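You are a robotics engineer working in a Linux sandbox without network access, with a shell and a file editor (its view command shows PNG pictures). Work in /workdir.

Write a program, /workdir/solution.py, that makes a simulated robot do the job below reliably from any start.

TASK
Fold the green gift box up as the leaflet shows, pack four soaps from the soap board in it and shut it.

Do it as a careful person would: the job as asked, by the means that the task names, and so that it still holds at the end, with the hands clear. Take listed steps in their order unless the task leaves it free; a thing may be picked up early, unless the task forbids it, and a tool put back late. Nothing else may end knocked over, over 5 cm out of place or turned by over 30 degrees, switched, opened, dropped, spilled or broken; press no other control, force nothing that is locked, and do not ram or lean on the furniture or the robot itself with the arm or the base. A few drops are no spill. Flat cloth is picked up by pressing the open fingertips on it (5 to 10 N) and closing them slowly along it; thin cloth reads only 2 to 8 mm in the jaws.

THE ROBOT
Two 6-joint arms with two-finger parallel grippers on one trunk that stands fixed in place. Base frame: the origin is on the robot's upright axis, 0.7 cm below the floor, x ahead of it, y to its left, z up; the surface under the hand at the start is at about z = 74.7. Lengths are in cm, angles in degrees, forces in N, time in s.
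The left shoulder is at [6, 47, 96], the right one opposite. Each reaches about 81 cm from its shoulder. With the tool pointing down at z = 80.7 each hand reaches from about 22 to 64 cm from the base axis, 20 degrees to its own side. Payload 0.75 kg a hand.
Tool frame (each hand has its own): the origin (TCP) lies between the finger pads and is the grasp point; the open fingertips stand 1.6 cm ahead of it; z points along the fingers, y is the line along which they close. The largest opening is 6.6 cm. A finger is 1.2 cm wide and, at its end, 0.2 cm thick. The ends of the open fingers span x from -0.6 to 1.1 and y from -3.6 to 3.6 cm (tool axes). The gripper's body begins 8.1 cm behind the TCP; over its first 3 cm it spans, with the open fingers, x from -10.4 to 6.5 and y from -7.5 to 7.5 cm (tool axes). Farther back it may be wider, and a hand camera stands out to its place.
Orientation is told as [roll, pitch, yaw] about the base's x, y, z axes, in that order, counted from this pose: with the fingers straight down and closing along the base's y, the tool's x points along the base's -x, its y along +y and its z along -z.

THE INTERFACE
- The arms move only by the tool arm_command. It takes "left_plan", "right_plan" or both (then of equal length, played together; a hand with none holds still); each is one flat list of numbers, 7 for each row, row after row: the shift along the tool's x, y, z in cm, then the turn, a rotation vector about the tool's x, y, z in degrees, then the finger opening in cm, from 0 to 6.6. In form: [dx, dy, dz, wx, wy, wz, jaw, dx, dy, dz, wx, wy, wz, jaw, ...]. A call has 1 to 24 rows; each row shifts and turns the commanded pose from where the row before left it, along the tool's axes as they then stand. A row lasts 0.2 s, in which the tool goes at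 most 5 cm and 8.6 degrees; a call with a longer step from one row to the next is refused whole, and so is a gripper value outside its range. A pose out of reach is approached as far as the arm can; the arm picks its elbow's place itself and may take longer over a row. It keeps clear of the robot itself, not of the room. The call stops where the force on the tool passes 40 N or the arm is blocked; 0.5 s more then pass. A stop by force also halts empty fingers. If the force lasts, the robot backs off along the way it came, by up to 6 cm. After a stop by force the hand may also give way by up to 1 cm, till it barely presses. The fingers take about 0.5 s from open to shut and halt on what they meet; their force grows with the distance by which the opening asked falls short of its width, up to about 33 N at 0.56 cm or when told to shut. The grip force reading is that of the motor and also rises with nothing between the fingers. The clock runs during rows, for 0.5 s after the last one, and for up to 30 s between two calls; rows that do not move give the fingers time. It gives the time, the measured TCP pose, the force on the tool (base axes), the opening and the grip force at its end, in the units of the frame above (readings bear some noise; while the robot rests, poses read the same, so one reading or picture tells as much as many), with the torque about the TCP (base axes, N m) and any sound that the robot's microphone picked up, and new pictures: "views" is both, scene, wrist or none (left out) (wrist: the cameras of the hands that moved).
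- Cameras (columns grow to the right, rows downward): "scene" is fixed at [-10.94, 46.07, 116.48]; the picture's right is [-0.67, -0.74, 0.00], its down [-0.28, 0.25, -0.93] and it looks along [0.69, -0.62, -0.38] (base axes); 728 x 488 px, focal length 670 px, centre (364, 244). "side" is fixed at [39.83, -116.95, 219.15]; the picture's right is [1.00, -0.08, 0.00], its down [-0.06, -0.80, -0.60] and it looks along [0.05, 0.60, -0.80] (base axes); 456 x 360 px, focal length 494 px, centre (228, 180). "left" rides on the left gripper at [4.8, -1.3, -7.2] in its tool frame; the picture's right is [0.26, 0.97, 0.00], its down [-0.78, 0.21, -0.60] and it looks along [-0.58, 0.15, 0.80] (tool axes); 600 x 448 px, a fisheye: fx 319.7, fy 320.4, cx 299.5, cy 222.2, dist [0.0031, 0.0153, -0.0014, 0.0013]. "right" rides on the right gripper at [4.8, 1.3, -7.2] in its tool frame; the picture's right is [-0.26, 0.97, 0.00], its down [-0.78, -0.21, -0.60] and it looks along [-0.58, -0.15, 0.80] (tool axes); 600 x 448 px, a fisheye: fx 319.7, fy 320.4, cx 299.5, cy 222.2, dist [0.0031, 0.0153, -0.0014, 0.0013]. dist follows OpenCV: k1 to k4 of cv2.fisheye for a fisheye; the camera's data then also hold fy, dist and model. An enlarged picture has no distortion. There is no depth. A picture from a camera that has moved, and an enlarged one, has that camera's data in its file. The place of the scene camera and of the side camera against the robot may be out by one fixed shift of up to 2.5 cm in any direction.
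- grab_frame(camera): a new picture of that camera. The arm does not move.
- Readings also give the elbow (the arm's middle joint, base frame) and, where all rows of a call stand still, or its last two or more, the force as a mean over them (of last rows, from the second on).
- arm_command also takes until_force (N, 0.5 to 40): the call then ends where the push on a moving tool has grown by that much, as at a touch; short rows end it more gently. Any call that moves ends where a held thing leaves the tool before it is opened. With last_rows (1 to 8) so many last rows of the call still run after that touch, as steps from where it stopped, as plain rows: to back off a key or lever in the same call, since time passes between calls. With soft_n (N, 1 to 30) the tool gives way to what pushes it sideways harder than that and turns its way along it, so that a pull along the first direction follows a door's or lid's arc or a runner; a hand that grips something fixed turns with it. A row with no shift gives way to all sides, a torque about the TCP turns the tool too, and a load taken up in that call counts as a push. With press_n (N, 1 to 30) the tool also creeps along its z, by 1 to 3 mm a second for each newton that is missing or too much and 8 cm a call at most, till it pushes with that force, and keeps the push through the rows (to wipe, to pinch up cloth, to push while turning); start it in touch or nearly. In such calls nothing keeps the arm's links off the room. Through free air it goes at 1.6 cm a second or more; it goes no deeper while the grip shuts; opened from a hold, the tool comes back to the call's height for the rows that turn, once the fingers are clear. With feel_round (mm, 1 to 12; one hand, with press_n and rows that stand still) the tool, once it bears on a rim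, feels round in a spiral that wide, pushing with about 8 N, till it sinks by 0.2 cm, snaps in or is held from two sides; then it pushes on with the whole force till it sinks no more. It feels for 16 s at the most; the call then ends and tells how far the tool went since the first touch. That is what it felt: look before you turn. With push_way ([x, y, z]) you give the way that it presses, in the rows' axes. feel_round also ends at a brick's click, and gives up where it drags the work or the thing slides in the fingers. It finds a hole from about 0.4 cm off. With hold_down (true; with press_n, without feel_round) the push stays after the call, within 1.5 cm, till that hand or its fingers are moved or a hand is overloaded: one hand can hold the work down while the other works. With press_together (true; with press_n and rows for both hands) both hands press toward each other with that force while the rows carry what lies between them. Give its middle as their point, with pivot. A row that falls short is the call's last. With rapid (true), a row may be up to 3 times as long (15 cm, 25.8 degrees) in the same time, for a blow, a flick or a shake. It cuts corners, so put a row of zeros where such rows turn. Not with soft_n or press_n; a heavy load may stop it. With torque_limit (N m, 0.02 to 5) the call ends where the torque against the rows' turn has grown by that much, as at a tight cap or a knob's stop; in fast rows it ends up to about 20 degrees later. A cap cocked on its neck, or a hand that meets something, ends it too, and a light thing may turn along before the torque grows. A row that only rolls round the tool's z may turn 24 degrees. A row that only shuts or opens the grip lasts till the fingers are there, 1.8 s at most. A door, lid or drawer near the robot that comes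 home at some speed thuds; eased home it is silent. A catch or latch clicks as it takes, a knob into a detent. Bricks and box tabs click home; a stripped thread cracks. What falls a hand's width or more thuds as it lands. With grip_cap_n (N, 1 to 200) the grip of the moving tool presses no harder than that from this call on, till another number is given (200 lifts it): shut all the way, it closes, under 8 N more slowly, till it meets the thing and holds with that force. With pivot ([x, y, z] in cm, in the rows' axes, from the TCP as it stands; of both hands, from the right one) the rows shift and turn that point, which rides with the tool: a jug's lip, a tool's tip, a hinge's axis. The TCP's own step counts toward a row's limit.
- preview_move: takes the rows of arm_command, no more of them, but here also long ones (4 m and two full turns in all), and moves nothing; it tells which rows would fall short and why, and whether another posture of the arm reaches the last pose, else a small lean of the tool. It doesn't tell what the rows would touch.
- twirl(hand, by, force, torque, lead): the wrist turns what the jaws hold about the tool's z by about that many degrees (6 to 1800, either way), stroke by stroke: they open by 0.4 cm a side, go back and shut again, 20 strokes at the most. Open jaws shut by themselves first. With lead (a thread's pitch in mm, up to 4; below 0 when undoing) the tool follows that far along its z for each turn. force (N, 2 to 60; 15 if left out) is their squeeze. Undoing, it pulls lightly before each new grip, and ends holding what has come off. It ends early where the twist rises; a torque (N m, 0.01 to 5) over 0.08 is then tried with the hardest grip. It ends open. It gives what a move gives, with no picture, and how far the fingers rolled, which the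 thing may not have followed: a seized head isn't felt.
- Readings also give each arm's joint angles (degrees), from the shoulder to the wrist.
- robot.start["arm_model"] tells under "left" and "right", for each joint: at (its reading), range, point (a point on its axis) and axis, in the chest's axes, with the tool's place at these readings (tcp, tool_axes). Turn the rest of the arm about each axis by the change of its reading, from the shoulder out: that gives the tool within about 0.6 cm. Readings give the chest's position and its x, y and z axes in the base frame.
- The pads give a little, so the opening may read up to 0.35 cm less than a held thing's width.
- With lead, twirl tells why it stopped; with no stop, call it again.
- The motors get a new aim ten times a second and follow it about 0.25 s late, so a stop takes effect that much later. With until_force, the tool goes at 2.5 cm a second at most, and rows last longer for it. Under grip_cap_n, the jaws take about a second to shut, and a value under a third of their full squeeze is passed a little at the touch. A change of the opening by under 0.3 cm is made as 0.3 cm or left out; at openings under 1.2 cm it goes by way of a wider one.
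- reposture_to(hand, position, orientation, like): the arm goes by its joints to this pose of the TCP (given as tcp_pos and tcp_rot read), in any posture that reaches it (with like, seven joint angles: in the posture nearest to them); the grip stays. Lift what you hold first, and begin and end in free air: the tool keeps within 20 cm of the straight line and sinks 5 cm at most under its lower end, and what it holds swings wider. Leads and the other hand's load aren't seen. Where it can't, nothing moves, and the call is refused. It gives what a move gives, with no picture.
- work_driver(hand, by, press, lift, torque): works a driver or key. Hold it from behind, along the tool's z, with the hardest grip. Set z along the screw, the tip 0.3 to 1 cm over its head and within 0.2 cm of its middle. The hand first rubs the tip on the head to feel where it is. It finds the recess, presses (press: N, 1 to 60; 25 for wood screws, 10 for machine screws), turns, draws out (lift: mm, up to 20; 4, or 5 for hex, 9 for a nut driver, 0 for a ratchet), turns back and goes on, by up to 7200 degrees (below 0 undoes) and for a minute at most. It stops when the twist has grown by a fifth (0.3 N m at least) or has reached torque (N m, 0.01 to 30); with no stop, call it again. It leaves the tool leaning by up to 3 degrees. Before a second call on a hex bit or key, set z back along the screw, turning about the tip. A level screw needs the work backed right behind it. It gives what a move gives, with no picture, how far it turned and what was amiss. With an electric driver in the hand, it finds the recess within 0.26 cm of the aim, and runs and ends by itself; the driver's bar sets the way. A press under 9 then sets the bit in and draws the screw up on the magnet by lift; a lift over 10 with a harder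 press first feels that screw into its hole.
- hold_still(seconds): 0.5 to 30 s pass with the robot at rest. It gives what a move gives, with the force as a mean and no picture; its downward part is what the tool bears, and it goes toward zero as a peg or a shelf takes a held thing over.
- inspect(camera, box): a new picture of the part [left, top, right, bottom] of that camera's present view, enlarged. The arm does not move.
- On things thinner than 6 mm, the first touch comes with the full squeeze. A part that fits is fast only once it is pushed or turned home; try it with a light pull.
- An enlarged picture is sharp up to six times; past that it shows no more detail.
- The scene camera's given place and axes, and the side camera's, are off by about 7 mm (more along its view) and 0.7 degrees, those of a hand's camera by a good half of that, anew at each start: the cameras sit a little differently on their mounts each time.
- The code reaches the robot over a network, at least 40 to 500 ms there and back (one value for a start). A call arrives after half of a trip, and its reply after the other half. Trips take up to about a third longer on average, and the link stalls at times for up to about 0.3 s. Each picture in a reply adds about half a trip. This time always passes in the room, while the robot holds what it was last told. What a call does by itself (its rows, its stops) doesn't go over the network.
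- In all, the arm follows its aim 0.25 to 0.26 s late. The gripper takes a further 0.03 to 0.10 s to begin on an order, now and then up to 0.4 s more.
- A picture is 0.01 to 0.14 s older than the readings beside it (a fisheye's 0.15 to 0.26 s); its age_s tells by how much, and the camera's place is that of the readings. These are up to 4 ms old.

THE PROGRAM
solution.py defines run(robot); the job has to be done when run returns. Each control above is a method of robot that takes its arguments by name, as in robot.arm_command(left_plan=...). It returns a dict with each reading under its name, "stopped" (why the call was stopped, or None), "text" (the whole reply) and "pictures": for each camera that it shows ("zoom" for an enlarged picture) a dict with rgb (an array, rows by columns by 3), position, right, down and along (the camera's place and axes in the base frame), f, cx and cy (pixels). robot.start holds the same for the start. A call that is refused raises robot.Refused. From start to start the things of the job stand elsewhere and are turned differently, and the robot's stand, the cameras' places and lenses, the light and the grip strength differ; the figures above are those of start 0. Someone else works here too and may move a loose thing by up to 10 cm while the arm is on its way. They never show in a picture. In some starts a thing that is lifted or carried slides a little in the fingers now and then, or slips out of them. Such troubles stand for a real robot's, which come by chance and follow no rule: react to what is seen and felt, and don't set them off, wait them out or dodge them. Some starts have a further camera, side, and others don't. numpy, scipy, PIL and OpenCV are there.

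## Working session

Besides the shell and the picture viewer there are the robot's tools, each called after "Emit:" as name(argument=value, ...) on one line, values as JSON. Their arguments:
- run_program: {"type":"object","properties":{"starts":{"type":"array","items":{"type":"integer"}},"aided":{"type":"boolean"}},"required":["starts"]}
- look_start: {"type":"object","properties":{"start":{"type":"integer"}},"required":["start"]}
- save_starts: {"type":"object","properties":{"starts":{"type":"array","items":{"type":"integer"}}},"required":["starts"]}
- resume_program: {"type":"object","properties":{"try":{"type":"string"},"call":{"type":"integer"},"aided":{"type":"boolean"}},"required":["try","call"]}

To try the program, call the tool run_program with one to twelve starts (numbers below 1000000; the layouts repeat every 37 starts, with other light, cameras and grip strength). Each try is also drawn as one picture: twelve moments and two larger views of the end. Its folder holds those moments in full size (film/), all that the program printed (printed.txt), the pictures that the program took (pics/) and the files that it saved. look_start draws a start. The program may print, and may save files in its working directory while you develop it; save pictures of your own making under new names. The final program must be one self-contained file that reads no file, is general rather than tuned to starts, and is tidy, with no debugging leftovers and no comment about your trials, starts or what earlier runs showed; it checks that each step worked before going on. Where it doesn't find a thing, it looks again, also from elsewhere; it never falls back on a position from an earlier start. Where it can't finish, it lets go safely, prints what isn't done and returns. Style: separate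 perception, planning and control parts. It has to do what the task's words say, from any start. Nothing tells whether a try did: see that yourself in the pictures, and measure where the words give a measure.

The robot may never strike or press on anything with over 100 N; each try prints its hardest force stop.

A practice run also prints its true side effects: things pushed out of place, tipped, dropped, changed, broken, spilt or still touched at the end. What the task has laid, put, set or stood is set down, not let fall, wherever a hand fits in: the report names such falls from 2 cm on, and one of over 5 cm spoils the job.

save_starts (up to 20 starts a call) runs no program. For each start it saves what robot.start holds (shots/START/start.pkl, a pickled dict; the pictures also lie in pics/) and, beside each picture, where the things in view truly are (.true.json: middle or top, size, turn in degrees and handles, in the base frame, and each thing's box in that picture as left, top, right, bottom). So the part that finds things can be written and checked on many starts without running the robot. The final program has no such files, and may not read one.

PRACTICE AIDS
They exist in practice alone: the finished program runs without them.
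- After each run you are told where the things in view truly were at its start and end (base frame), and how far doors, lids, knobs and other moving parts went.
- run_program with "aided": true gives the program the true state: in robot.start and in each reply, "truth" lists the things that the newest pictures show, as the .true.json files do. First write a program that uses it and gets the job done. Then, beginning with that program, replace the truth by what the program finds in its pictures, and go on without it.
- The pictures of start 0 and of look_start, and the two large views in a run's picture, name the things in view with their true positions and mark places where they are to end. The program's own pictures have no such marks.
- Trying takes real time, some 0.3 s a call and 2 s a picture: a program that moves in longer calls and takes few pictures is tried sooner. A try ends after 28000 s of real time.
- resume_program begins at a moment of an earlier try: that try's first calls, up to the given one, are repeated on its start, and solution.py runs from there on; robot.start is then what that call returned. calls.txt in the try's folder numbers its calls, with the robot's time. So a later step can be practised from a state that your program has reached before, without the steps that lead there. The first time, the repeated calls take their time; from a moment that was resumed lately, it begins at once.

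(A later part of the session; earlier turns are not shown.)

```bash
cd /workdir && cat src/10_geometry.py src/20_box.py src/30_vision.py
```

```text
import re
from collections import deque, namedtuple
from contextlib import suppress
from itertools import product

import cv2
import numpy as np
from scipy import ndimage
from scipy.spatial import ConvexHull
from scipy.spatial.transform import Rotation

# ======================================================================================
# Geometry (cm and degrees; a pose is a 4 x 4 matrix)
# ======================================================================================

EX, EY, EZ = np.eye(3)
DOWN = np.diag([-1.0, 1.0, -1.0])
HANDS = ("left", "right")
OUTWARD = {"left": 1, "right": -1}


def other_hand(hand):
    return HANDS[hand == "left"]


def sind(a):
    return np.sin(np.radians(a))


def cosd(a):
    return np.cos(np.radians(a))


def atand(y, x):
    return np.degrees(np.arctan2(y, x))


def wrap(a):
    return (a + 180.0) % 360.0 - 180.0


def length(v):
    return np.linalg.norm(v, axis=-1)


def unit(v):
    v = np.asarray(v, float)
    return v / (length(v)[..., None] + 1e-12)


def turn(vector):
    """Rotation matrix of a rotation vector."""
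    x, y, z = np.radians(vector)
    angle = (x * x + y * y + z * z) ** 0.5 + 1e-12
    k = np.array([[0, -z, y], [z, 0, -x], [-y, x, 0]]) / angle
    return np.eye(3) + np.sin(angle) * k + (1 - np.cos(angle)) * k @ k


def turn_vector(rotation):
    return Rotation.from_matrix(rotation).as_rotvec(degrees=True)


def pose(rotation=None, place=(0, 0, 0)):
    T = np.eye(4)
    if rotation is not None:
        T[:3, :3] = rotation
    T[:3, 3] = place
    return T


def shift(x=0.0, y=0.0, z=0.0):
    return pose(None, (x, y, z))


def flat_pose(x, y, yaw, z=0.0):
    return pose(turn(EZ * yaw), (x, y, z))


def yaw_of(T):
    return atand(T[1, 0], T[0, 0])


def about(point, vector):
    """The rigid motion that turns by a rotation vector about a point."""
    R = turn(vector)
    return pose(R, np.asarray(point) - R @ point)


def inverse(T):
    return pose(T[:3, :3].T, -T[:3, :3].T @ T[:3, 3])


def apply(T, points):
    return np.asarray(points, float) @ T[:3, :3].T + T[:3, 3]


def apply_each(poses, points):
    return points @ np.swapaxes(poses[..., :3, :3], -1, -2) + poses[..., None, :3, 3]


def blend(A, B, t):
    R = A[:3, :3] @ turn(turn_vector(A[:3, :3].T @ B[:3, :3]) * t)
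    return pose(R, A[:3, 3] * (1 - t) + B[:3, 3] * t)


def separation(A, B):
    """Distance and angle between two poses."""
    cosine = (np.trace(A[:3, :3].T @ B[:3, :3]) - 1) / 2
    return length(A[:3, 3] - B[:3, 3]), np.degrees(np.arccos(np.clip(cosine, -1, 1)))


class Kinematics:
    """One six-joint arm. Joint angles are counted as for the right arm."""

    JOINTS = [0, 1, 3, 4, 5, 6]

    def __init__(self, start, hand):
        model = start["arm_model"][hand]
        points = np.array(model["point"])
        self.sign = np.array([1, 1, 1, 1, 1, 1] if hand == "right" else [-1, 1, 1, -1, 1, -1])
        self.limits = np.sort(np.array(model["range"])[self.JOINTS] * self.sign[:, None])
        self.shoulder = points[1] + np.round(start["chest position"], 1)
        upper = points[3] - points[1]
        self.upper = length(upper)
        self.fore = length(points[5] - points[3])
        self.hand = length(points[5] - model["tcp"])
        heading = model["at"][0] * self.sign[0]
        self.crook = atand(upper @ turn(EZ * heading)[:, 0], upper[2]) - model["at"][1]

    def links(self, q):
        """Tool pose, elbow, wrist and the six joint axes."""
        waist = turn(EZ * q[0])
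        lean = q[1] + self.crook
        elbow = self.shoulder + waist @ [sind(lean), 0, cosd(lean)] * self.upper
        fore = waist @ turn(EY * (q[1] + q[2]))
        wrist = elbow + fore[:, 2] * self.fore
        rolled = fore @ turn(EZ * q[3])
        tool = rolled @ turn(EY * q[4]) @ turn(EZ * q[5])
        axes = np.array([EZ, waist[:, 1], waist[:, 1], fore[:, 2], rolled[:, 1], tool[:, 2]])
        return pose(tool, wrist + tool[:, 2] * self.hand), elbow, wrist, axes

    def forward(self, q):
        return self.links(q)[0]

    def skeleton(self, q):
        """Points along the upper arm and the forearm, down to the gripper's body."""
        T, elbow, wrist, _ = self.links(q)
        joints = [self.shoulder - 15 * EZ, self.shoulder, elbow, wrist, apply(T, -15 * EZ)]
        return np.linspace(joints[:-1], joints[1:], 12).reshape(-1, 3)

    def jacobian(self, q):
        """Shift of the TCP and turn of the tool for one degree of each joint."""
        T, elbow, wrist, axes = self.links(q)
        centres = np.array([self.shoulder, self.shoulder, elbow, wrist, wrist, wrist])
        return np.c_[np.radians(np.cross(axes, T[:3, 3] - centres)), axes].T

    def postures(self, poses):
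        """Joint angles, with the wrist bent downward, and the reach to spare for any number of poses."""
        d = poses[..., :3, 3] - poses[..., :3, 2] * self.hand - self.shoulder
        cosine = (length(d) ** 2 - self.upper ** 2 - self.fore ** 2) / (2 * self.upper * self.fore)
        bend = np.degrees(np.arccos(np.clip(cosine, -1, 1)))
        lean = atand(length(d[..., :2]), d[..., 2]) - atand(self.fore * sind(bend), self.upper + self.fore * cosd(bend))
        heading = atand(d[..., 1], d[..., 0])
        x, y, z = np.moveaxis(poses[..., :3, :3], (-2, -1), (0, 1))
        x, y = x * cosd(heading) + y * sind(heading), y * cosd(heading) - x * sind(heading)
        x, z = x * cosd(lean + bend) - z * sind(lean + bend), x * sind(lean + bend) + z * cosd(lean + bend)
        wrist = atand(y[2], x[2]), atand(np.hypot(x[2], y[2]), z[2]), atand(z[1], -z[0])
        q = np.stack([heading, lean - self.crook, bend + self.crook, *wrist], -1)
        return q, self.upper + self.fore - length(d)

    def solve(self, T):
        return self.postures(T)[0]


class Solid:
    """A convex body, given by its corners."""

    def __init__(self, corners):
        self.corners = np.array(list(corners), float)
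        self.planes = np.unique(np.round(ConvexHull(self.corners).equations, 3), axis=0)

    def distance(self, points):
        return (np.tensordot(self.planes[:, :3], points, (1, -1)).T + self.planes[:, 3]).T.max(0)


# ======================================================================================
# The gift box: panels and creases, as they lie in the flat blank
# ======================================================================================
# The box's frame is in the middle of its floor: x runs along the front wall, y towards it.

CARD = 0.3
SIDE_X, EAR_Y, FRONT_Y, WALL = 9.65, 7.82, 8.15, 5.52
INNER_Y, WING_X, FLAP_Y = 14.33, 9.15, -29.0
SOAP = np.array([6.8, 4.4, 2.0])


class Panel:
    """A convex piece of card, hinged to its parent. Its cut edge is an open polyline."""

    def __init__(self, name, parent, pivot, outward, corners, cuts=None):
        self.name, self.parent = name, parent
        self.pivot, self.outward = np.r_[pivot, 0.0], np.r_[outward, 0.0]
        self.axis = np.cross(self.outward, EZ)
        self.corners = np.array(corners, float)
        self.middle = self.corners.mean(0)
        self.normals = self._normals(self.corners, np.roll(self.corners, -1, 0))
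        self.bounds = (self.normals * self.corners).sum(1)
        self.cuts = [np.array(c, float) for c in ([corners] if cuts is None else cuts)]

    def _normals(self, starts, ends):
        normals = unit(ends - starts)[:, ::-1] * [1, -1]
        return normals * np.sign(((starts - self.middle) * normals).sum())

    def outside(self, points):
        """How far points of the panel's plane lie outside its outline."""
        return (points[..., :2] @ self.normals.T - self.bounds).max(-1)

    def rim(self, step):
        """Points along the cut edges and the crease, with their outward directions."""
        points, normals = [], []
        for line in self.cuts + ([self.corners[[-1, 0]]] if self.parent else []):
            for a, b, normal in zip(line, line[1:], self._normals(line[:-1], line[1:])):
                count = int(length(b - a) / step - 0.5)
                points += list(np.linspace(a, b, count + 2)[1:-1])
                normals += [normal] * count
        return np.reshape(points, (-1, 2)), np.reshape(normals, (-1, 2))

    def outline(self, step):
        """Points all round the panel."""
        sides = zip(self.corners, np.roll(self.corners, -1, 0))
        points = np.vstack([np.linspace(a, b, int(length(b - a) / step) + 1, endpoint=False) for a, b in sides])
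        return np.c_[points, np.zeros(len(points))]

    def surface(self, step):
        """Points spread over the panel."""
        low, high = self.corners.min(0) + 0.25, self.corners.max(0) - 0.25
        axes = [np.linspace(a, b, int((b - a) / step + 1.7)) for a, b in zip(low, high)]
        points = np.stack(np.meshgrid(*axes, [0.0]), -1).reshape(-1, 3)
        return points[self.outside(points) < 0.1]


def make_panels():
    def strip(name, parent, y0, y1, half):
        corners = [(half, y0), (half, y1), (-half, y1), (-half, y0)]
        return Panel(name, parent, (0, y0), (0, np.sign(y1 - y0)), corners, [corners[:2], corners[2:]])

    def mirrored(half):
        return half + [(-x, y) for x, y in half[::-1]]

    top = FRONT_Y + WALL
    inner = [(9.36, INNER_Y), (9.08, 19.68)]
    tabs = [(6.95, 19.68), (6.95, 19.98), (3.8, 19.98), (3.8, 19.68)]
    panels = [
        Panel("floor", None, (0, 0), (0, 1), mirrored([(SIDE_X, -FRONT_Y), (SIDE_X, FRONT_Y)]), []),
        strip("front", "floor", FRONT_Y, top, 9.8),
        strip("top", "front", top, INNER_Y, 9.4),
        Panel("inner", "top", (0, INNER_Y), (0, 1), mirrored(inner), [mirrored(inner + tabs)]),
        strip("back", "floor", -FRONT_Y, -top, 9.6),
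        Panel("lid", "back", (0, -top), (0, -1), mirrored([(WING_X, -top), (WING_X, FLAP_Y)]), []),
        Panel("flap", "lid", (0, FLAP_Y), (0, -1), mirrored([(8.62, FLAP_Y), (7.48, -33.5)]))]
    side = np.array([(SIDE_X, -7.85), (15.11, -7.85), (15.11, 7.85), (SIDE_X, 7.85)])
    ear = np.array([(9.97, EAR_Y), (9.97, 13.82), (13.91, 13.82), (14.92, 11.82), (14.92, EAR_Y)])
    wing = np.array([(WING_X, -14.3), (9.9, -14.42), (10.9, -14.95), (11.86, -16.0), (12.88, -17.6),
                     (13.79, -19.45), (13.79, -26.4), (WING_X, -28.2)])
    for s in (-1, 1):
        panels.append(Panel(("side", s), "floor", (s * SIDE_X, 0), (s, 0), side * [s, 1]))
        panels.append(Panel(("wing", s), "lid", (s * WING_X, -22.9), (s, 0), wing * [s, 1]))
        panels += [Panel(("ear", s, t), ("side", s), (s * 12.45, t * EAR_Y), (0, t), ear * [s, t]) for t in (-1, 1)]
    return {p.name: p for p in panels}


PANELS = make_panels()
CREASES = [name for name in PANELS if name != "floor"]


def lineage(name):
    """The creases between the floor and a panel."""
    return [] if name == "floor" else [name] + lineage(PANELS[name].parent)


class Box:
    """Where the box is and how far each crease is folded."""

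    def __init__(self, frame, folds=None):
        self.frame = frame
        self.folds = {**dict.fromkeys(CREASES, 0.0), **(folds or {})}
        self.poses = {"floor": frame}
        for name in CREASES:
            p = PANELS[name]
            self.poses[name] = self.poses[p.parent] @ about(p.pivot, p.axis * self.folds[name])

    def folded(self, folds):
        return Box(self.frame, {**self.folds, **folds})

    def placed(self, frame):
        return Box(frame, self.folds)

    def surface(self, step):
        return np.vstack([apply(T, PANELS[name].surface(step)) for name, T in self.poses.items()])

    def outlines(self, step):
        return np.vstack([apply(T, PANELS[name].outline(step)) for name, T in self.poses.items()])

    def hides(self, points, eye):
        """Which points the card hides from an eye."""
        hidden = np.zeros(len(points), bool)
        for name, T in self.poses.items():
            local, viewer = apply(inverse(T), points), apply(inverse(T), eye)
            share = local[:, 2] / (local[:, 2] - viewer[2] + 1e-9)
            crossing = local + share[:, None] * (viewer - local)
            hidden |= (share > 0) & (share < 1) & (PANELS[name].outside(crossing) < 0.15)
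        return hidden


# ======================================================================================
# Perception: cameras
# ======================================================================================

class Camera:
    """A camera's mount, with the corrections that calibration has found.

    The first six corrections shift and turn the camera on its mount; the last six are
    the offsets of the joint encoders of the arm that carries it.
    """

    def __init__(self, picture, arm=None):
        axes = np.array([picture[k] for k in ("right", "down", "along")]).T
        given = pose(Rotation.from_matrix(axes).as_matrix(), picture["position"])
        self.arm = arm
        self.mount = inverse(arm.reading) @ given if arm else given
        self.gain, self.wood = np.ones(3, np.float32), np.array([150, 135, 105])
        self.correction = self.usual = np.zeros(12)
        self.doubt = np.array([0.3] * 6 + [0.7, 0.5, 0.5, 2.5, 2.5, 2.5] if arm else [1.5] * 3 + [0.6] * 9)

    def on_mount(self):
        return self.mount @ pose(turn(self.correction[3:6]), self.correction[:3])

    def correct(self, correction):
        self.correction = correction
        if self.arm:
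            self.arm.offset = correction[6:]

    def settle(self):
        """End the calibration. The joint offsets stay free to follow the arm's flex from look to look."""
        self.usual = self.correction
        self.doubt = np.array([0.01] * 6 + [0.25] * 6 if self.arm else [0.04] * 12)


class View:
    """One picture, with the lens and the place from which it was taken."""

    def __init__(self, camera, picture):
        self.camera = camera
        self.joints = camera.arm.joints.copy() if camera.arm else None
        self.focal = np.array([picture["f"], picture.get("fy", picture["f"])])
        self.size = np.array(picture["rgb"].shape[1::-1])
        self.dist = picture["dist"] if picture.get("model") == "fisheye" else None
        self.centre = np.array([picture["cx"], picture["cy"]]) - (0.5 if self.dist is None else 0)
        self.rgb = cv2.GaussianBlur(np.asarray(picture["rgb"], np.float32), (0, 0), 0.8)
        self._pose = self._correction = None

    @property
    def pose(self):
        if self._correction is not self.camera.correction:
            arm = self.camera.arm
            carrier = arm.kin.forward(self.joints + arm.offset) if arm else np.eye(4)
            self._pose, self._correction = carrier @ self.camera.on_mount(), self.camera.correction
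        return self._pose

    @property
    def image(self):
        """The picture without the camera's colour cast."""
        return self.rgb * self.camera.gain

    def scale(self, point):
        """Pixels to a cm at a point."""
        return self.focal[0] / length(point - self.pose[:3, 3])

    def blot(self, centres, radius):
        """Black out balls that stand in the way."""
< truncated lines 381-383 >
...elf.rgb, (int(pixel[0]), int(pixel[1])), int(radius * self.scale(centre)), (0, 0, 0), -1)

    def blot_finger(self, points):
        """Black out a convex body right before the lens."""
        pixels = np.clip(self.project(points), -9999, 9999).astype(np.int32)
        cv2.fillConvexPoly(self.rgb, cv2.convexHull(pixels), (0, 0, 0))

    def _radius(self, angle):
        return angle * np.polyval([*self.dist[::-1], 1], angle ** 2)

    def project(self, points):
        local = apply(inverse(self.pose), points)
        if self.dist is None:
            return self.centre + self.focal * local[..., :2] / np.maximum(local[..., 2:], 1e-3)
        angle = np.arctan2(length(local[..., :2]), local[..., 2])
        return self.centre + self.focal * unit(local[..., :2]) * self._radius(angle)[..., None]

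    def shows(self, pixels, margin=2):
        inside = ((pixels > margin) & (pixels < self.size - 1 - margin)).all(-1)
        return inside & (length((pixels - self.centre) / self.focal) < 1.08)

    def colours(self, pixels):
        flat = np.asarray(pixels, np.float32).reshape(-1, 2)
        grid = np.resize(flat, (len(flat) // 1024 + 1, 1024, 2))
        found = cv2.remap(self.rgb, grid, None, cv2.INTER_LINEAR).reshape(-1, 3)[:len(flat)]
        return found.reshape(*pixels.shape[:-1], 3) * self.camera.gain * self.shows(pixels)[..., None]

    def sensitivity(self, points, slopes):
        """How measures with these slopes at these points change with the camera's corrections."""
        T = self.pose
        columns = np.zeros((len(points), 12))
        columns[:, :3] = slopes @ T[:3, :3]
        columns[:, 3:6] = np.radians(np.cross(points - T[:3, 3], slopes)) @ T[:3, :3]
        if self.camera.arm:
            kin, q = self.camera.arm.kin, self.joints + self.camera.arm.offset
            levers = np.radians(np.cross(points - kin.forward(q)[:3, 3], slopes))
            columns[:, 6:] = np.c_[slopes, levers] @ kin.jacobian(q)
        return -columns


def is_green(rgb):
    r, g, b = np.moveaxis(rgb, -1, 0)
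    return (g - r > 0.1 * (g + r + 30)) & (g - b > 0.04 * (g + b))


def is_dark(rgb):
    """The robot's own parts, or nothing seen."""
    return (rgb.max(-1) < 75) & ~is_green(rgb)


# ======================================================================================
# Perception: the box
# ======================================================================================

def best_match(votes, margin, points, layers, turns):
    """Where, in cells from the margin, and at which turn points gather most votes, each in its layer; and the mean vote."""
    rows, columns = np.subtract(votes.shape[:2], 2 * margin)
    best = None, None, -np.inf
    for yaw in turns:
        offsets = np.round(points @ turn(EZ * yaw).T).astype(int) + margin
        score = sum(votes[x:x + rows, y:y + columns, layer] for (x, y, _), layer in zip(offsets, layers)) / len(points)
        if score.max() > best[2]:
            best = np.array(np.unravel_index(score.argmax(), score.shape)), yaw, score.max()
    return best


def search_box(views, box, centre, span, turns):
    """The place within a span of a centre at which the box covers most green, and its score."""
    points = box.placed(np.eye(4)).surface(2.5)
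    levels, level_of = np.unique(np.round(points[:, 2] / 1.5), return_inverse=True)
    cells = np.arange(-span - 38, span + 39.0)
    grid = np.stack(np.meshgrid(cells, cells, levels * 1.5, indexing="ij"), -1) + centre
    votes, seen = np.zeros(grid.shape[:3]), np.full(grid.shape[:3], 0.3)
    for view in views:
        rgb = view.colours(view.project(grid))
        votes += np.where(is_green(rgb), 1.0, -0.3) * ~is_dark(rgb)
        seen += ~is_dark(rgb)
    cell, yaw, score = best_match(votes / seen, 38, points, level_of, turns)
    return box.placed(flat_pose(*(cell - span + centre[:2]), yaw, centre[2])), score


RIMS = {name: panel.rim(0.5) for name, panel in PANELS.items()}
RIM_CREASES = np.vstack([np.tile([c in lineage(name) for c in CREASES], (len(RIMS[name][0]), 1)) for name in PANELS])


def find_steps(view, pixels, ways, reach):
    """How far along each way from each pixel the green ends, where it clearly does."""
    along = np.arange(-reach - 2.5, reach + 2.6, 0.5)
    rgb = view.colours(pixels[:, None] + ways[:, None] * along[:, None])
    green, excess = is_green(rgb), rgb[..., 1] - rgb[..., 0]
    beyond = rgb[:, 10:]
    plain = ~green[:, 10:] & (~is_dark(beyond) | (beyond[..., 0] > 1.35 * beyond[..., 2] + 3))
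    drop = (excess[:, 4:-6] - excess[:, 6:-4]) * (green[:, :-10] & plain)
    along = along[5:-5]
    peak = np.clip((drop * (1 - 0.5 * np.abs(along) / reach)).argmax(1), 1, len(along) - 2)
    before, at, after = (drop[np.arange(len(peak)), peak + k] for k in (-1, 0, 1))
    found = (at > 3) & (at >= np.maximum(before, after)) & (np.minimum(before, after) > 0)
    return along[peak] + 0.25 * (before - after) / np.minimum(before - 2 * at + after, -1e-6), found


def find_edges(view, box, reach, wanted):
    """The wanted rim points near which the view shows an edge: index, place, miss (pixels) and its slope."""
    eye = view.pose[:3, 3]
    points, outward, tangents = [], [], []
    for name, T in box.poses.items():
        places, normals = RIMS[name]
        face = np.sign((eye - T[:3, 3]) @ T[:3, 2]) * CARD / 2
        points.append(apply(T, np.c_[places, np.full(len(places), face)]))
        outward.append(normals @ T[:3, :2].T)
        tangents.append(np.cross(T[:3, 2], outward[-1]))
    points, outward, tangents = (np.vstack(a)[wanted] for a in (points, outward, tangents))
    pixels = view.project(points)
    motion = np.stack([view.project(points + 0.01 * e) - pixels for e in np.eye(3)], -1) / 0.01
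    ways = unit(np.einsum("nij,nj->ni", motion, tangents))[:, ::-1] * [1, -1]
    slopes = np.einsum("ni,nij->nj", ways, motion)
    facing = (slopes * outward).sum(1)
    ways, slopes = ways * np.sign(facing)[:, None], slopes * np.sign(facing)[:, None]
    misses, found = find_steps(view, pixels, ways, reach)
    found &= view.shows(pixels) & (np.abs(facing) > 1.5) & ~box.hides(points, eye)
    return np.flatnonzero(wanted)[found], points[found], misses[found], slopes[found]


def box_sensitivity(box, index, points, slopes):
    """How the misses of rim points change with the box's place, its yaw and its creases."""
    pivots = [(box.frame[:3, 3], EZ)]
    pivots += [(apply(box.poses[c], PANELS[c].pivot), box.poses[c][:3, :3] @ PANELS[c].axis) for c in CREASES]
    turning = np.radians(np.array([np.cross(points - pivot, slopes) @ axis for pivot, axis in pivots]).T)
    turning[:, 1:] *= RIM_CREASES[index]
    return np.c_[slopes, turning]


def rims_beyond(creases):
    return RIM_CREASES[:, [c in creases for c in CREASES]].any(1)


def fit_box(views, box, reaches, loose=None, ignored=(), height_doubt=1e-3):
    """Fit the box's edges and the cameras' corrections to the views.

    loose tells by how many degrees creases may be off; panels beyond the ignored creases
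    are left out. Gives the box and the number of edge points that agree with it.
    """
    cameras = list({id(v.camera): v.camera for v in views}.values())
    first = np.r_[box.frame[:3, 3], yaw_of(box.frame), [box.folds[c] for c in CREASES]]
    doubt = np.r_[1.5, 1.5, height_doubt, 6, [(loose or {}).get(c, 1e-3) for c in CREASES]]
    count = len(first)
    state = np.r_[first, np.ravel([c.correction for c in cameras])]
    first = np.r_[first, np.ravel([c.usual for c in cameras])]
    doubt = np.r_[doubt, np.ravel([c.doubt for c in cameras])]
    for reach in reaches:
        normal, pull, support = np.diag(doubt ** -2.0), (first - state) / doubt ** 2, 0
        for view in views:
            scale = reach if view.camera.arm else max(2.5, reach / 2)
            index, points, misses, slopes = find_edges(view, box, scale, ~rims_beyond(ignored))
            J = np.zeros((len(misses), len(state)))
            J[:, :count] = box_sensitivity(box, index, points, slopes)
            J[:, count + 12 * cameras.index(view.camera) + np.arange(12)] = view.sensitivity(points, slopes)
            weights = 1 / (1 + (4 * misses / scale) ** 2) ** 1.5 / (0.3 * scale) ** 2
            normal += J.T @ (J * weights[:, None])
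            pull += J.T @ (misses * weights)
            support += int((np.abs(misses) < 1.5).sum())
        state = state + np.linalg.solve(normal, pull)
        box = Box(flat_pose(*state[:2], state[3], state[2]), dict(zip(CREASES, state[4:count])))
        for camera, correction in zip(cameras, state[count:].reshape(-1, 12)):
            camera.correct(correction)
    return box, support


OUTLINES = {name: panel.outline(1.5) for name, panel in PANELS.items()}


def silhouette(view, box, names=PANELS):
    mask = np.zeros(view.size[::-1], np.uint8)
    for name in names:
        pixels = np.clip(view.project(apply(box.poses[name], OUTLINES[name])), -5000, 5000)
        cv2.fillPoly(mask, [np.round(pixels * 8).astype(np.int32)], 1, shift=3)
    return mask > 0


def green_votes(view):
    """1 where a view shows card, -1 for the table, -0.7 for other things and 0 where the robot may hide card."""
    image, patch = view.image, np.ones((5, 5), np.uint8)
    green = cv2.morphologyEx(is_green(image).astype(np.uint8), cv2.MORPH_CLOSE, patch)
    hidden = cv2.dilate(is_dark(image).astype(np.uint8), patch)
    return np.select([green > 0, hidden > 0, shows_wood(view)], [1, 0, -1], -0.7)


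def cut_edge_shown(view, box, name):
    """How many rim points of a panel a view shows end on: as the brown of the cut, with green on either side."""
    eye, T, (places, normals) = view.pose[:3, 3], box.poses[name], RIMS[name]
    points, outward = places @ T[:3, :2].T + T[:3, 3], normals @ T[:3, :2].T
    rgb = view.colours(view.project(points[:, None] + np.outer([0, -0.5, 0.5], T[:3, 2])))
    brown = ((unit(eye - points) * outward).sum(1) > 0.6) & (rgb[:, 0, 0] > rgb[:, 0, 1])
    return (is_green(rgb[brown, 1:]).mean(1) ** 2) @ ~box.hides((points + 0.2 * outward)[brown], eye)


def read_crease(votes, box, spans, crease, partner=None):
    """The box with that angle of one crease at which silhouette and edges agree best with the views.

    A partner is a parallel crease farther out that opens as much as this one closes.
    """
    moving = [name for name in PANELS if crease in lineage(name)]
    pivot, axis = apply(box.poses[crease], PANELS[crease].pivot), box.poses[crease][:3, :3] @ PANELS[crease].axis
    guesses = [box.folded({crease: angle}) for angle in np.arange(spans[crease][0], spans[crease][1] + 1, 2.0)]
    if partner:
        both = box.folds[crease] + box.folds[partner]
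        guesses = [guess.folded({partner: np.clip(both - guess.folds[crease], *spans[partner])}) for guess in guesses]
    scores = np.array([-abs(guess.folds[crease] - box.folds[crease]) / 20 for guess in guesses])
    for view, vote in votes.items():
        vote, scale = vote * ~silhouette(view, box, set(PANELS) - set(moving)), view.scale(pivot)
        for i, guess in enumerate(guesses):
            edges = find_edges(view, guess, max(1.5, 0.2 * scale), rims_beyond([crease]))[1]
            scores[i] += vote[silhouette(view, guess, moving)].sum() / scale ** 2
            scores[i] += 0.3 * (length(np.cross(edges - pivot, axis)) > 0.5).sum()
            scores[i] += 2 * sum(cut_edge_shown(view, guess, name) for name in moving)
    return guesses[scores.argmax()]


def agreement(votes, box):
    """How much the box's silhouettes and the patches of card that they touch have in common."""
    common, either = 0, 100
    for view, vote in votes.items():
        mask, patches = silhouette(view, box), ndimage.label(vote > 0)[0]
        touched = np.isin(patches, np.unique(patches[mask])) & (vote > 0)
        common += (touched & mask).sum()
        either += (touched | mask & (vote == -1)).sum()
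    return common / either


def disagrees(view, box):
    seen = green_votes(view)[silhouette(view, box)]
    return (seen == -1).sum() > 0.08 * (seen != 0).sum() + 300


Sighting = namedtuple("Sighting", "support agreement box corrections")


def refine_box(votes, guess, leading, changed, fast):
    """Fit a guess to the views, and its place first of all to the leading ones."""
    loose = {c: 2.5 for c in CREASES if c in changed or (guess.folds[c] > 4 and c not in ("top", *fast))}
    singles = [(crease,) for crease in changed]
    pairs = [pair for pair in (("back", "lid"), ("front", "inner")) if set(pair) <= set(changed)]
    for _ in range(3):
        before = guess.frame
        guess, _ = fit_box(leading, guess, (30, 18, 10, 6), ignored=changed)
        for creases in singles + (pairs + singles) * (len(singles) > 1):
            guess = read_crease(votes, guess, changed, *creases)
        guess, support = fit_box(list(votes), guess, (8, 5, 3, 3), loose)
        if separation(before, guess.frame)[0] < 0.3:
            break
    found = Sighting(support, agreement(votes, guess), guess, {view.camera: view.camera.correction for view in votes})
    for camera in found.corrections:
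        camera.correct(camera.usual)
    return found


def track_box(views, box, changed, fast):
    """Find the box again, or None. changed gives the range of each crease whose angle is open; the fast ones are known."""
    votes = {view: green_votes(view) for view in views}
    fixed = [view for view in views if not view.camera.arm]
    found = [refine_box(votes, box, leading, changed, fast) for leading in (views, fixed)]
    if min(one.agreement for one in found) < 0.96 or separation(found[0].box.frame, found[1].box.frame)[0] > 0.5:
        halfway = box.folded({crease: np.mean(span) for crease, span in changed.items()})
        guesses = [search_box(views, guess, box.frame[:3, 3], 16, yaw_of(box.frame) + np.arange(-100, 101, 4))[0]
                   for guess in (box, halfway)] + [halfway]
        found += [refine_box(votes, guess, views, changed, fast) for guess in guesses[:3 if changed else 1]]
    best = max(found, key=lambda one: one.support * max(0, one.agreement - 0.85))
    if best.support < 25 or best.agreement < 0.9:
        return None
    for camera, correction in best.corrections.items():
        camera.correct(correction)
    return best.box


def find_blank(views, centre, span):
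    """Find the flat blank and calibrate the cameras on it, or None. Its edges tell which way round it lies."""
    def calibrate(guess):
        for view in views:
            view.camera.correct(view.camera.usual)
        return fit_box(views, guess, (50, 40, 30, 20, 12, 8, 4, 3, 3), height_doubt=1.0)

    for _ in range(2):
        one, score = search_box(views, Box(np.eye(4)), centre, span, np.arange(0, 360, 4.0))
        balance_colours(views, one)
    if score < 0.5:
        return None
    other, _ = search_box(views, one, one.frame[:3, 3], 18, yaw_of(one.frame) + np.arange(168, 193, 4))
    return calibrate(max(one, other, key=lambda guess: calibrate(guess)[1]))[0]
```

```bash
cd /workdir && cat src/65_cell.py src/70_job.py
```

```text
# ======================================================================================
# Control: looking, getting about and bringing the box within reach
# ======================================================================================

class GiveUp(Exception):
    """The job cannot be finished."""


class Failed(GiveUp):
    """A step has been tried and has not worked."""


class Moved(Upset):
    """The box has been found elsewhere than the plan had it."""


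OVERHEAD = 106
OVERVIEWS = [(32, 40, 30), (32, 30, 0), (30, 28, -70), (34, 12, -20), (28, 12, 80)]


def overhead(hand, x=30, y=46, yaw=0):
    s = OUTWARD[hand]
    return Way(pose(turn(EZ * s * yaw) @ DOWN, (x, s * y, OVERHEAD)), WIDE)


class Cell:
    """The robot, with what it knows of the table and the box."""

    def __init__(self, robot):
        self.driver = Driver(robot)
        self.arms = self.driver.arms
        self.fixed = [name for name in self.driver.cameras if name not in HANDS]
        self.box = self.room = self.planner = None
        self.unsure, self.fast = {}, ()
        self.engaged = []

    def view_from(self, hand, ways):
        self.driver.move(hand, ways, 4, touching=False)
        return self.driver.view(hand)

    def overview(self):
        """Views of the whole table, from both hands high above it and from the fixed cameras."""
        views = []
        for hand in HANDS:
            views += [self.view_from(hand, [overhead(hand, *place)]) for place in OVERVIEWS]
            self.driver.move(hand, [overhead(hand)], 4, touching=False)
        return views + [self.driver.view(name) for name in self.fixed]

    def views_of(self, targets, *wishes):
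        """Views of some points from all round, by both hands."""
        views = []
        for hand in HANDS:
            for T in self.planner.vantages(hand, self.driver.cameras[hand].mount, self.card(), targets, *wishes):
                views.append(self.view_from(hand, self.route(hand, Way(T, WIDE))))
            self.park(hand)
        return views

    def chart(self, views):
        table, (top, heights) = self.box.frame[2, 3] - CARD / 2, map_table(views, self.box)
        for soap in find_soaps(views, Room(table, top, heights), self.box):
            heights = with_soap(heights, soap)
        self.room = Room(table, top, heights)
        self.planner = Planner(self.room, {hand: arm.kin for hand, arm in self.arms.items()})

    def survey(self):
        """Find the blank, calibrate cameras and arms on it and map the table."""
        for hand in sorted(HANDS, key=lambda hand: -abs(self.arms[hand].pose[1, 3])):
            x, y, _ = self.arms[hand].pose[:3, 3]
            self.driver.move(hand, [overhead(hand, min(x, 34), y * OUTWARD[hand]), overhead(hand)], 4, touching=False)
        views = self.views = self.overview()
        self.box = find_blank(views, (45, 0, 74.5), 45)
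        if self.box is None:
            raise Upset("no blank in sight")
        self.chart(views)
        views += self.views_of(apply(self.box.frame, list(product((-8, 0, 8), (-24, -12, 0, 12), (0,)))), (15, 33), 9, 10)
        views += [self.driver.view(name) for name in self.fixed]
        blank = find_blank(views, self.box.frame[:3, 3], 12)
        if blank is None or sum(disagrees(view, blank) for view in views) > 1:
            raise Upset("the blank has been moved")
        self.box = blank
        self.chart(views)
        for camera in self.driver.cameras.values():
            camera.settle()

    def card(self):
        """Points wherever there may be card."""
        guesses = [{c: low + (high - low) * t for c, (low, high) in self.unsure.items()} for t in np.linspace(0, 1, 9)]
        return np.vstack([self.box.surface(1.5), *[self.box.folded(folds).surface(2.5) for folds in guesses if folds]])

    def route(self, hand, goal):
        other = self.arms[other_hand(hand)]
        things = np.vstack([self.card(), hand_skin(other.way), thickened(other.kin.skeleton(other.joints), 5)])
        return self.planner.route(hand, self.arms[hand].way, goal, things)

    def travel(self, hand, goal):
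        self.driver.move(hand, self.route(hand, goal), 4, touching=False)

    def park(self, hand):
        if hand not in self.engaged and separation(self.arms[hand].pose, overhead(hand).pose)[0] > 3:
            self.travel(hand, overhead(hand))

    def expect(self, crease, likely, low, high):
        """Note the angles at which a crease may be found at the next look."""
        self.box = self.box.folded({crease: likely})
        self.unsure[crease] = low, high

    def look(self, *hands, more=()):
        """Find the box again, by the fixed cameras and those of these hands."""
        box = track_box([*more, *map(self.driver.view, (*self.fixed, *hands))], self.box, self.unsure, self.fast)
        if box is None:
            raise Upset("the box is not as expected")
        self.box, self.unsure = box, {}

    def look_again(self, hand):
        """Make sure that the box still lies where the plan has it."""
        before = self.box.frame
        self.look(hand)
        if np.dot(separation(before, self.box.frame), [1, 0.25]) > 2.5:
            raise Moved

    def look_pinned(self, hand):
        """Read the creases of a box that the other hand holds in its place; the arms may hide most of it."""
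        frame = self.box.frame
        with suppress(Upset):
            self.look(hand)
        self.box, self.unsure = self.box.placed(frame), {}

    def look_around(self):
        self.look(more=self.views_of(self.box.surface(6), (24, 36), 20, 3))

    def look_for_soaps(self):
        self.let_go()
        views = self.overview() + self.views_of(apply(self.box.frame, [EZ]), (22, 30), 16, 2, 0.93)
        self.look(more=views[-2:])
        return find_soaps(views, self.room, self.box)

    def see_soap(self, hand, soap):
        """A soap as a hand's camera finds it from close above."""
        soap, evidence = fit_soap(soap_votes_beside([self.driver.view(hand)], self.box), soap)
        if evidence < 0.15:
            raise Upset("a soap is not where it should be")
        return soap

    def let_go(self):
        while self.engaged:
            self.driver.back_off(self.engaged.pop())
        for hand in sorted(HANDS, key=lambda hand: -self.arms[hand].pose[2, 3]):
            with suppress(Upset):
                self.park(hand)

    def recover(self):
        """Let go of everything and find the box anew."""
        for attempt in range(4):
            self.let_go()
            if attempt:
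                self.unsure = {**{c: (max(0, a - 45), a + 30) for c, a in self.box.folds.items() if a > 4}, **self.unsure}
            with suppress(Upset):
                return self.look_around()
        raise GiveUp("the box cannot be made out")

    def phases(self, move):
        return placed_phases(self.box.frame, move.stroke(self.box.placed(np.eye(4)), **move.choice))

    def begin(self, move, pinned=False):
        """Bring a hand to a stroke's start, look again from there unless the box is pinned, and give the stroke's phases."""
        self.park(other_hand(move.hand))
        self.travel(move.hand, self.phases(move)[0].ways[0])
        if not pinned:
            self.look_again(move.hand)
        self.engaged.append(move.hand)
        return self.phases(move)

    def finish(self, hand, phases):
        """Play the last phases of a stroke."""
        self.driver.play(hand, phases)
        self.engaged.remove(hand)

    def prepare(self, plans):
        """The moves of the best of the plans; the box is first slid to where one of them fits."""
        for attempt in range(7):
            value, moves = self.planner.choose(plans, self.box.frame)
            if value > 1 - attempt / 7:
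                return moves
            best, path = self.planner.station(plans, self.box)
            if best < value + 0.3 or len(path) < 2 or not self.slide(path):
                break
        value, moves = self.planner.choose(plans, self.box.frame)
        if value <= 0:
            raise GiveUp("the hands have no room")
        return moves

    def slide(self, path):
        """Slide the box along the start of a path, if the hands can."""
        moves, frames = self.planner.leg(self.box, path, drag_plans(self.box))
        if not moves:
            return False
        endings = {}
        for move in moves:
            phases = self.begin(move)
            self.driver.play(move.hand, phases[:2])
            endings[move.hand] = phases[2:]
        motions = [frame @ inverse(frames[0]) for frame in frames]
        self.driver.follow({hand: dragging(self.arms[hand].way, motions) for hand in endings}, 0.8)
        self.box = self.box.placed(motions[-1] @ self.box.frame)
        for hand, phases in endings.items():
            self.finish(hand, placed_phases(motions[-1], phases))
        self.look(*endings)
        return True


# ======================================================================================
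# The job
# ======================================================================================

class Job:
    """The steps of the leaflet, each repeated until the cameras show that it has worked."""

    def __init__(self, robot):
        self.cell = Cell(robot)
        self.driver = self.cell.driver
        self.slots, self.loose, self.served = [], [], set()

    @property
    def folds(self):
        return self.cell.box.folds

    def steps(self):
        """What there is to do, in its order: a description, a method and its arguments."""
        return [("find the blank", self.survey),
                *[("raise the sides", self.bend, ("side", s), 172, 83, 72) for s in (1, -1)],
                *[("fold the ears in", self.fold_ear, ("ear", s, t)) for t in (1, -1) for s in (1, -1)],
                ("crease the inner wall", self.bend, "inner", 72, 24, 18),
                ("roll the front wall over and lock it", self.lock_front),
                ("crease the lid's flap", self.bend, "flap", 114, 48, 35),
                *[("fold the lid's wings", self.bend, ("wing", s), 176, 89, 84) for s in (1, -1)],
                ("raise the back wall", self.fold_back),
                ("pack the soaps", self.pack),
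                ("shut the lid", self.shut_lid)]

    def achieve(self, done, plans, act, attempts):
        """Plan and act until a condition holds."""
        for _ in range(attempts):
            try:
                if done():
                    return
                act(*self.cell.prepare(plans(self.cell.box)))
            except Upset as upset:
                if isinstance(upset, Moved) and not self.cell.unsure:
                    self.cell.let_go()
                else:
                    self.cell.recover()
        if not done():
            raise Failed("it did not work")

    def work_crease(self, name, wanted, least, plans, act):
        """Bring a crease to the least angle that will do, and then twice try for the one wanted."""
        for goal, attempts in ((least, 12), (wanted, 2), (least, 3)):
            with suppress(Failed):
                self.achieve(lambda: self.folds[name] >= goal, plans, act, attempts)
        if self.folds[name] < least:
            raise Failed("the card does not stay folded")

    def survey(self):
        for _ in range(3):
            with suppress(Upset):
                return self.cell.survey()
        raise GiveUp("it is not to be seen")

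    def hold(self, move, force=None):
        """Pin the card down; gives the phases that let it go."""
        phases = self.cell.begin(move)
        self.driver.play(move.hand, phases[:2])
        if force:
            self.driver.bear_down(move.hand, force)
        return phases[2:]

    def bend(self, name, top, wanted, least):
        def act(move):
            phases, angle = self.cell.begin(move), self.folds[name]
            self.cell.expect(name, angle + 18 if angle < 28 else wanted + 4, max(0, angle - 12), min(112, 35 + 2.5 * angle))
            for panel in PANELS.values():
                if panel.parent == name and angle > 40:
                    self.cell.expect(panel.name, self.folds[panel.name], -45, 12)
            self.cell.finish(move.hand, phases)
            self.cell.look(move.hand)

        self.work_crease(name, wanted, least, lambda box: bend_plans(box, name, top), act)

    def fold_ear(self, name, wanted=81):
        def act(holder, swing):
            release = self.hold(holder, 10)
            phases = self.cell.begin(swing)
            self.cell.expect(name, 86, -45, 110)
            self.cell.finish(swing.hand, phases)
            self.cell.finish(holder.hand, release)
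            self.cell.look(*HANDS)

        self.work_crease(name, wanted, 70, lambda box: ear_plans(box, name), act)

    def roll_over(self, holder, roll):
        """Raise the front wall against the holder and turn the inner wall over; gives the phases that let go."""
        cell, driver = self.cell, self.driver
        release = self.hold(holder, 22)
        rolling = cell.begin(roll)
        driver.play(roll.hand, rolling[:1])
        driver.accompany(roll.hand, rolling[1], pushing(cell.arms[holder.hand].way, 6 * cell.box.frame[:3, 1]))
        driver.bear_down(holder.hand, 21)
        cell.box = cell.box.folded({crease: max(angle, self.folds[crease]) for crease, angle in RAISED.items()})
        cell.expect("front", 83, 66, 94)
        cell.look(*HANDS)
        rolling = cell.phases(roll)
        driver.play(roll.hand, rolling[2:3])
        cell.box = cell.box.folded(ROLLED)
        cell.finish(holder.hand, release)
        return rolling[3:]

    def latch(self, holder, roll, squeeze, press):
        """Roll the front wall, close its two layers and push on its ridge until both tabs click home."""
        cell, driver = self.cell, self.driver
        enough = driver.clicks + 2
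        try:
            release = self.roll_over(holder, roll)
            squeezing = cell.begin(squeeze)
            driver.play(squeeze.hand, squeezing[:2])
            cell.finish(roll.hand, release)
            release, inward = self.hold(press, 20), pose(None, -0.6 * cell.box.frame[:3, 1])
            driver.accompany(squeeze.hand, squeezing[2], moved(inward, cell.arms[press.hand].way))
            cell.box = cell.box.folded(LOCKED)
            for force in (24, 27, 30, 32, 32, 32):
                if driver.clicks < enough:
                    driver.bear_down(press.hand, force)
                    driver.pinch(squeeze.hand)
            cell.finish(press.hand, placed_phases(inward, release))
            cell.finish(squeeze.hand, squeezing[3:])
        finally:
            if driver.clicks < enough:
                for crease, angle in SPRUNG.items():
                    cell.expect(crease, angle, 0, 96)
        cell.look(*HANDS)

    def lock_front(self):
        for s in (1, -1):
            self.fold_ear(("ear", s, 1), 74)
        self.achieve(lambda: sum(self.folds[crease] for crease in SPRUNG) > 245, front_plans, self.latch, 7)
        self.cell.box, self.cell.fast = self.cell.box.folded(LOCKED), tuple(LOCKED)

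    def fold_back(self):
        def start(holder, raising):
            release = self.hold(holder, 18)
            phases = self.cell.begin(raising)
            self.cell.expect("back", 14, 0, 45)
            self.cell.finish(raising.hand, phases)
            self.cell.finish(holder.hand, release)
            self.cell.look(*HANDS)

        def push(holder, pusher):
            release = self.hold(holder, 18)
            phases = self.cell.begin(pusher, pinned=True)
            self.cell.expect("back", 45, 9, 75)
            self.cell.expect("lid", 2, -6, 24)
            self.cell.finish(pusher.hand, phases)
            self.cell.finish(holder.hand, release)
            self.cell.look(*HANDS)

        self.achieve(lambda: self.folds["back"] > 8, raise_plans, start, 4)
        self.achieve(lambda: self.folds["back"] > 34, back_plans, push, 3)

    def pick_up(self, soap, hand, choice):
        """Take a soap; gives the frame at which it lay."""
        cell, phases = self.cell, grasp(soap, **choice)
        cell.park(other_hand(hand))
        cell.travel(hand, moved(soap.frame, phases[0].ways[0]))
        frame = cell.see_soap(hand, soap).frame
        if np.dot(separation(frame, soap.frame), [1, 0.1]) > 3:
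            raise Upset("a soap has been moved")
        cell.engaged.append(hand)
        phases = placed_phases(frame, phases)
        self.driver.play(hand, phases[:3])
        if not -0.6 < cell.arms[hand].gap - soap.size[1] < (1.1 if "skew" in choice else 0.6):
            raise Upset("the soap is not held as it should be")
        self.driver.carrying = True
        self.driver.play(hand, phases[3:])
        return frame

    def put_down(self, soap, hand, choice):
        _, _, (held,), (above,) = (phase.ways for phase in placed_phases(soap.frame, grasp(soap, **choice)))
        self.cell.travel(hand, above)
        self.driver.move(hand, [raised(held, 2.5), held, held, held], 1)
        if self.cell.arms[hand].height_above_way() > 1.3:
            self.driver.move(hand, [above], 1.5)
            raise Upset("something is in the soap's way")
        self.driver.carrying = False
        loose = held._replace(jaw=soap.size[1] + 0.85)
        self.cell.finish(hand, [Phase([loose]), Phase([raised(loose, CARRY)], 1, touching=False)])

    def carry(self, soap, carry, into_box):
        """Take a soap to a place, or back if something is amiss; gives it as it then lies."""
        cell, (hand, place, choice), before = self.cell, carry, self.cell.box.frame
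        origin = self.pick_up(soap, hand, choice)
        try:
            cell.travel(hand, moved(place, grasp(soap, **choice)[-1].ways[-1]))
            cell.look_again(hand)
            soap = soap.placed(cell.box.frame @ inverse(before) @ place if into_box else place)
            self.put_down(soap, hand, choice)
        except Upset:
            if self.driver.carrying:
                self.put_down(soap.placed(origin), hand, choice)
            raise
        return soap

    def pack(self):
        def done():
            self.slots, self.loose = sort_soaps(self.cell.look_for_soaps(), self.cell.box, self.served)
            return not self.slots

        def act(*_):
            for k, (soap, slot) in enumerate(zip(self.loose, self.slots)):
                vacated = [s.frame for s in self.loose[:k] if separation(s.frame, self.cell.box.frame)[0] > 15]
                carries = self.cell.planner.carries(soap, slot, self.cell.box, self.loose[k + 1:], vacated)
                for carry in carries:
                    soap = self.carry(soap, carry, carry is carries[-1])
                if carries:
                    self.served.add(slot)

        self.achieve(done, packing_plans, act, 12)

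    def tuck_lid(self, holder, push, cup, curl, tuck, press):
        """Bring the lid over, lead its flap in behind the front wall and press it down."""
        cell, driver = self.cell, self.driver
        release = self.hold(holder, 15)
        if self.folds["lid"] < 16:
            phases = cell.begin(push, pinned=True)
            cell.expect("back", 45, 20, 90)
            cell.expect("lid", 24, 0, 60)
            cell.finish(push.hand, phases)
            cell.look_pinned(push.hand)
        try:
            cupping = cell.begin(cup, pinned=True)
            driver.play(cup.hand, cupping[:2])
            cell.box = cell.box.folded(HALF_SHUT)
            cell.expect("lid", 61, 40, 76)
            cell.finish(holder.hand, release)
            cell.finish(curl.hand, cell.begin(curl))
            cell.expect("lid", 59, 40, 76)
            cell.expect("flap", 64, 30, 80)
            tucking = cell.begin(tuck)
            driver.play(tuck.hand, tucking[:2])
            driver.follow({tuck.hand: tucking[2].ways, cup.hand: cupping[2].ways}, 0.4)
            caught = cell.arms[tuck.hand].height_above_way() > 1.2
            cell.finish(tuck.hand, tucking[3:])
            if caught:
                raise Upset("the flap has caught on the front wall")
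            driver.play(cup.hand, cupping[3:4])
            cell.box = cell.box.folded(SHUT)
            release = self.hold(press)
            driver.wait(8)
            cell.finish(cup.hand, cupping[4:])
            cell.park(cup.hand)
            cell.finish(press.hand, release)
        finally:
            for crease, least in (("back", 25), ("lid", 9), ("flap", 20)):
                cell.expect(crease, 88, least, 93)
        cell.let_go()
        cell.look_around()

    def shut_lid(self):
        def press_home(press):
            release = self.hold(press)
            self.driver.wait(15)
            self.cell.finish(press.hand, release)
            self.cell.expect("lid", 88, 50, 93)
            self.cell.look_around()

        def closure():
            return self.folds["back"] + self.folds["lid"]

        self.achieve(lambda: closure() > 160, lid_plans, self.tuck_lid, 5)
        self.achieve(lambda: closure() > 168, closing_plans, press_home, 3)


def run(robot):
    job = Job(robot)
    steps = job.steps()
    try:
        while steps:
            steps[0][1](*steps[0][2:])
            steps.pop(0)
    except (GiveUp, Upset, robot.Refused) as reason:
        print(f"Could not {steps[0][0]}: {reason}. Not done: {', '.join(dict.fromkeys(step[0] for step in steps))}.")
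    if job.cell.planner:
        job.cell.let_go()
```

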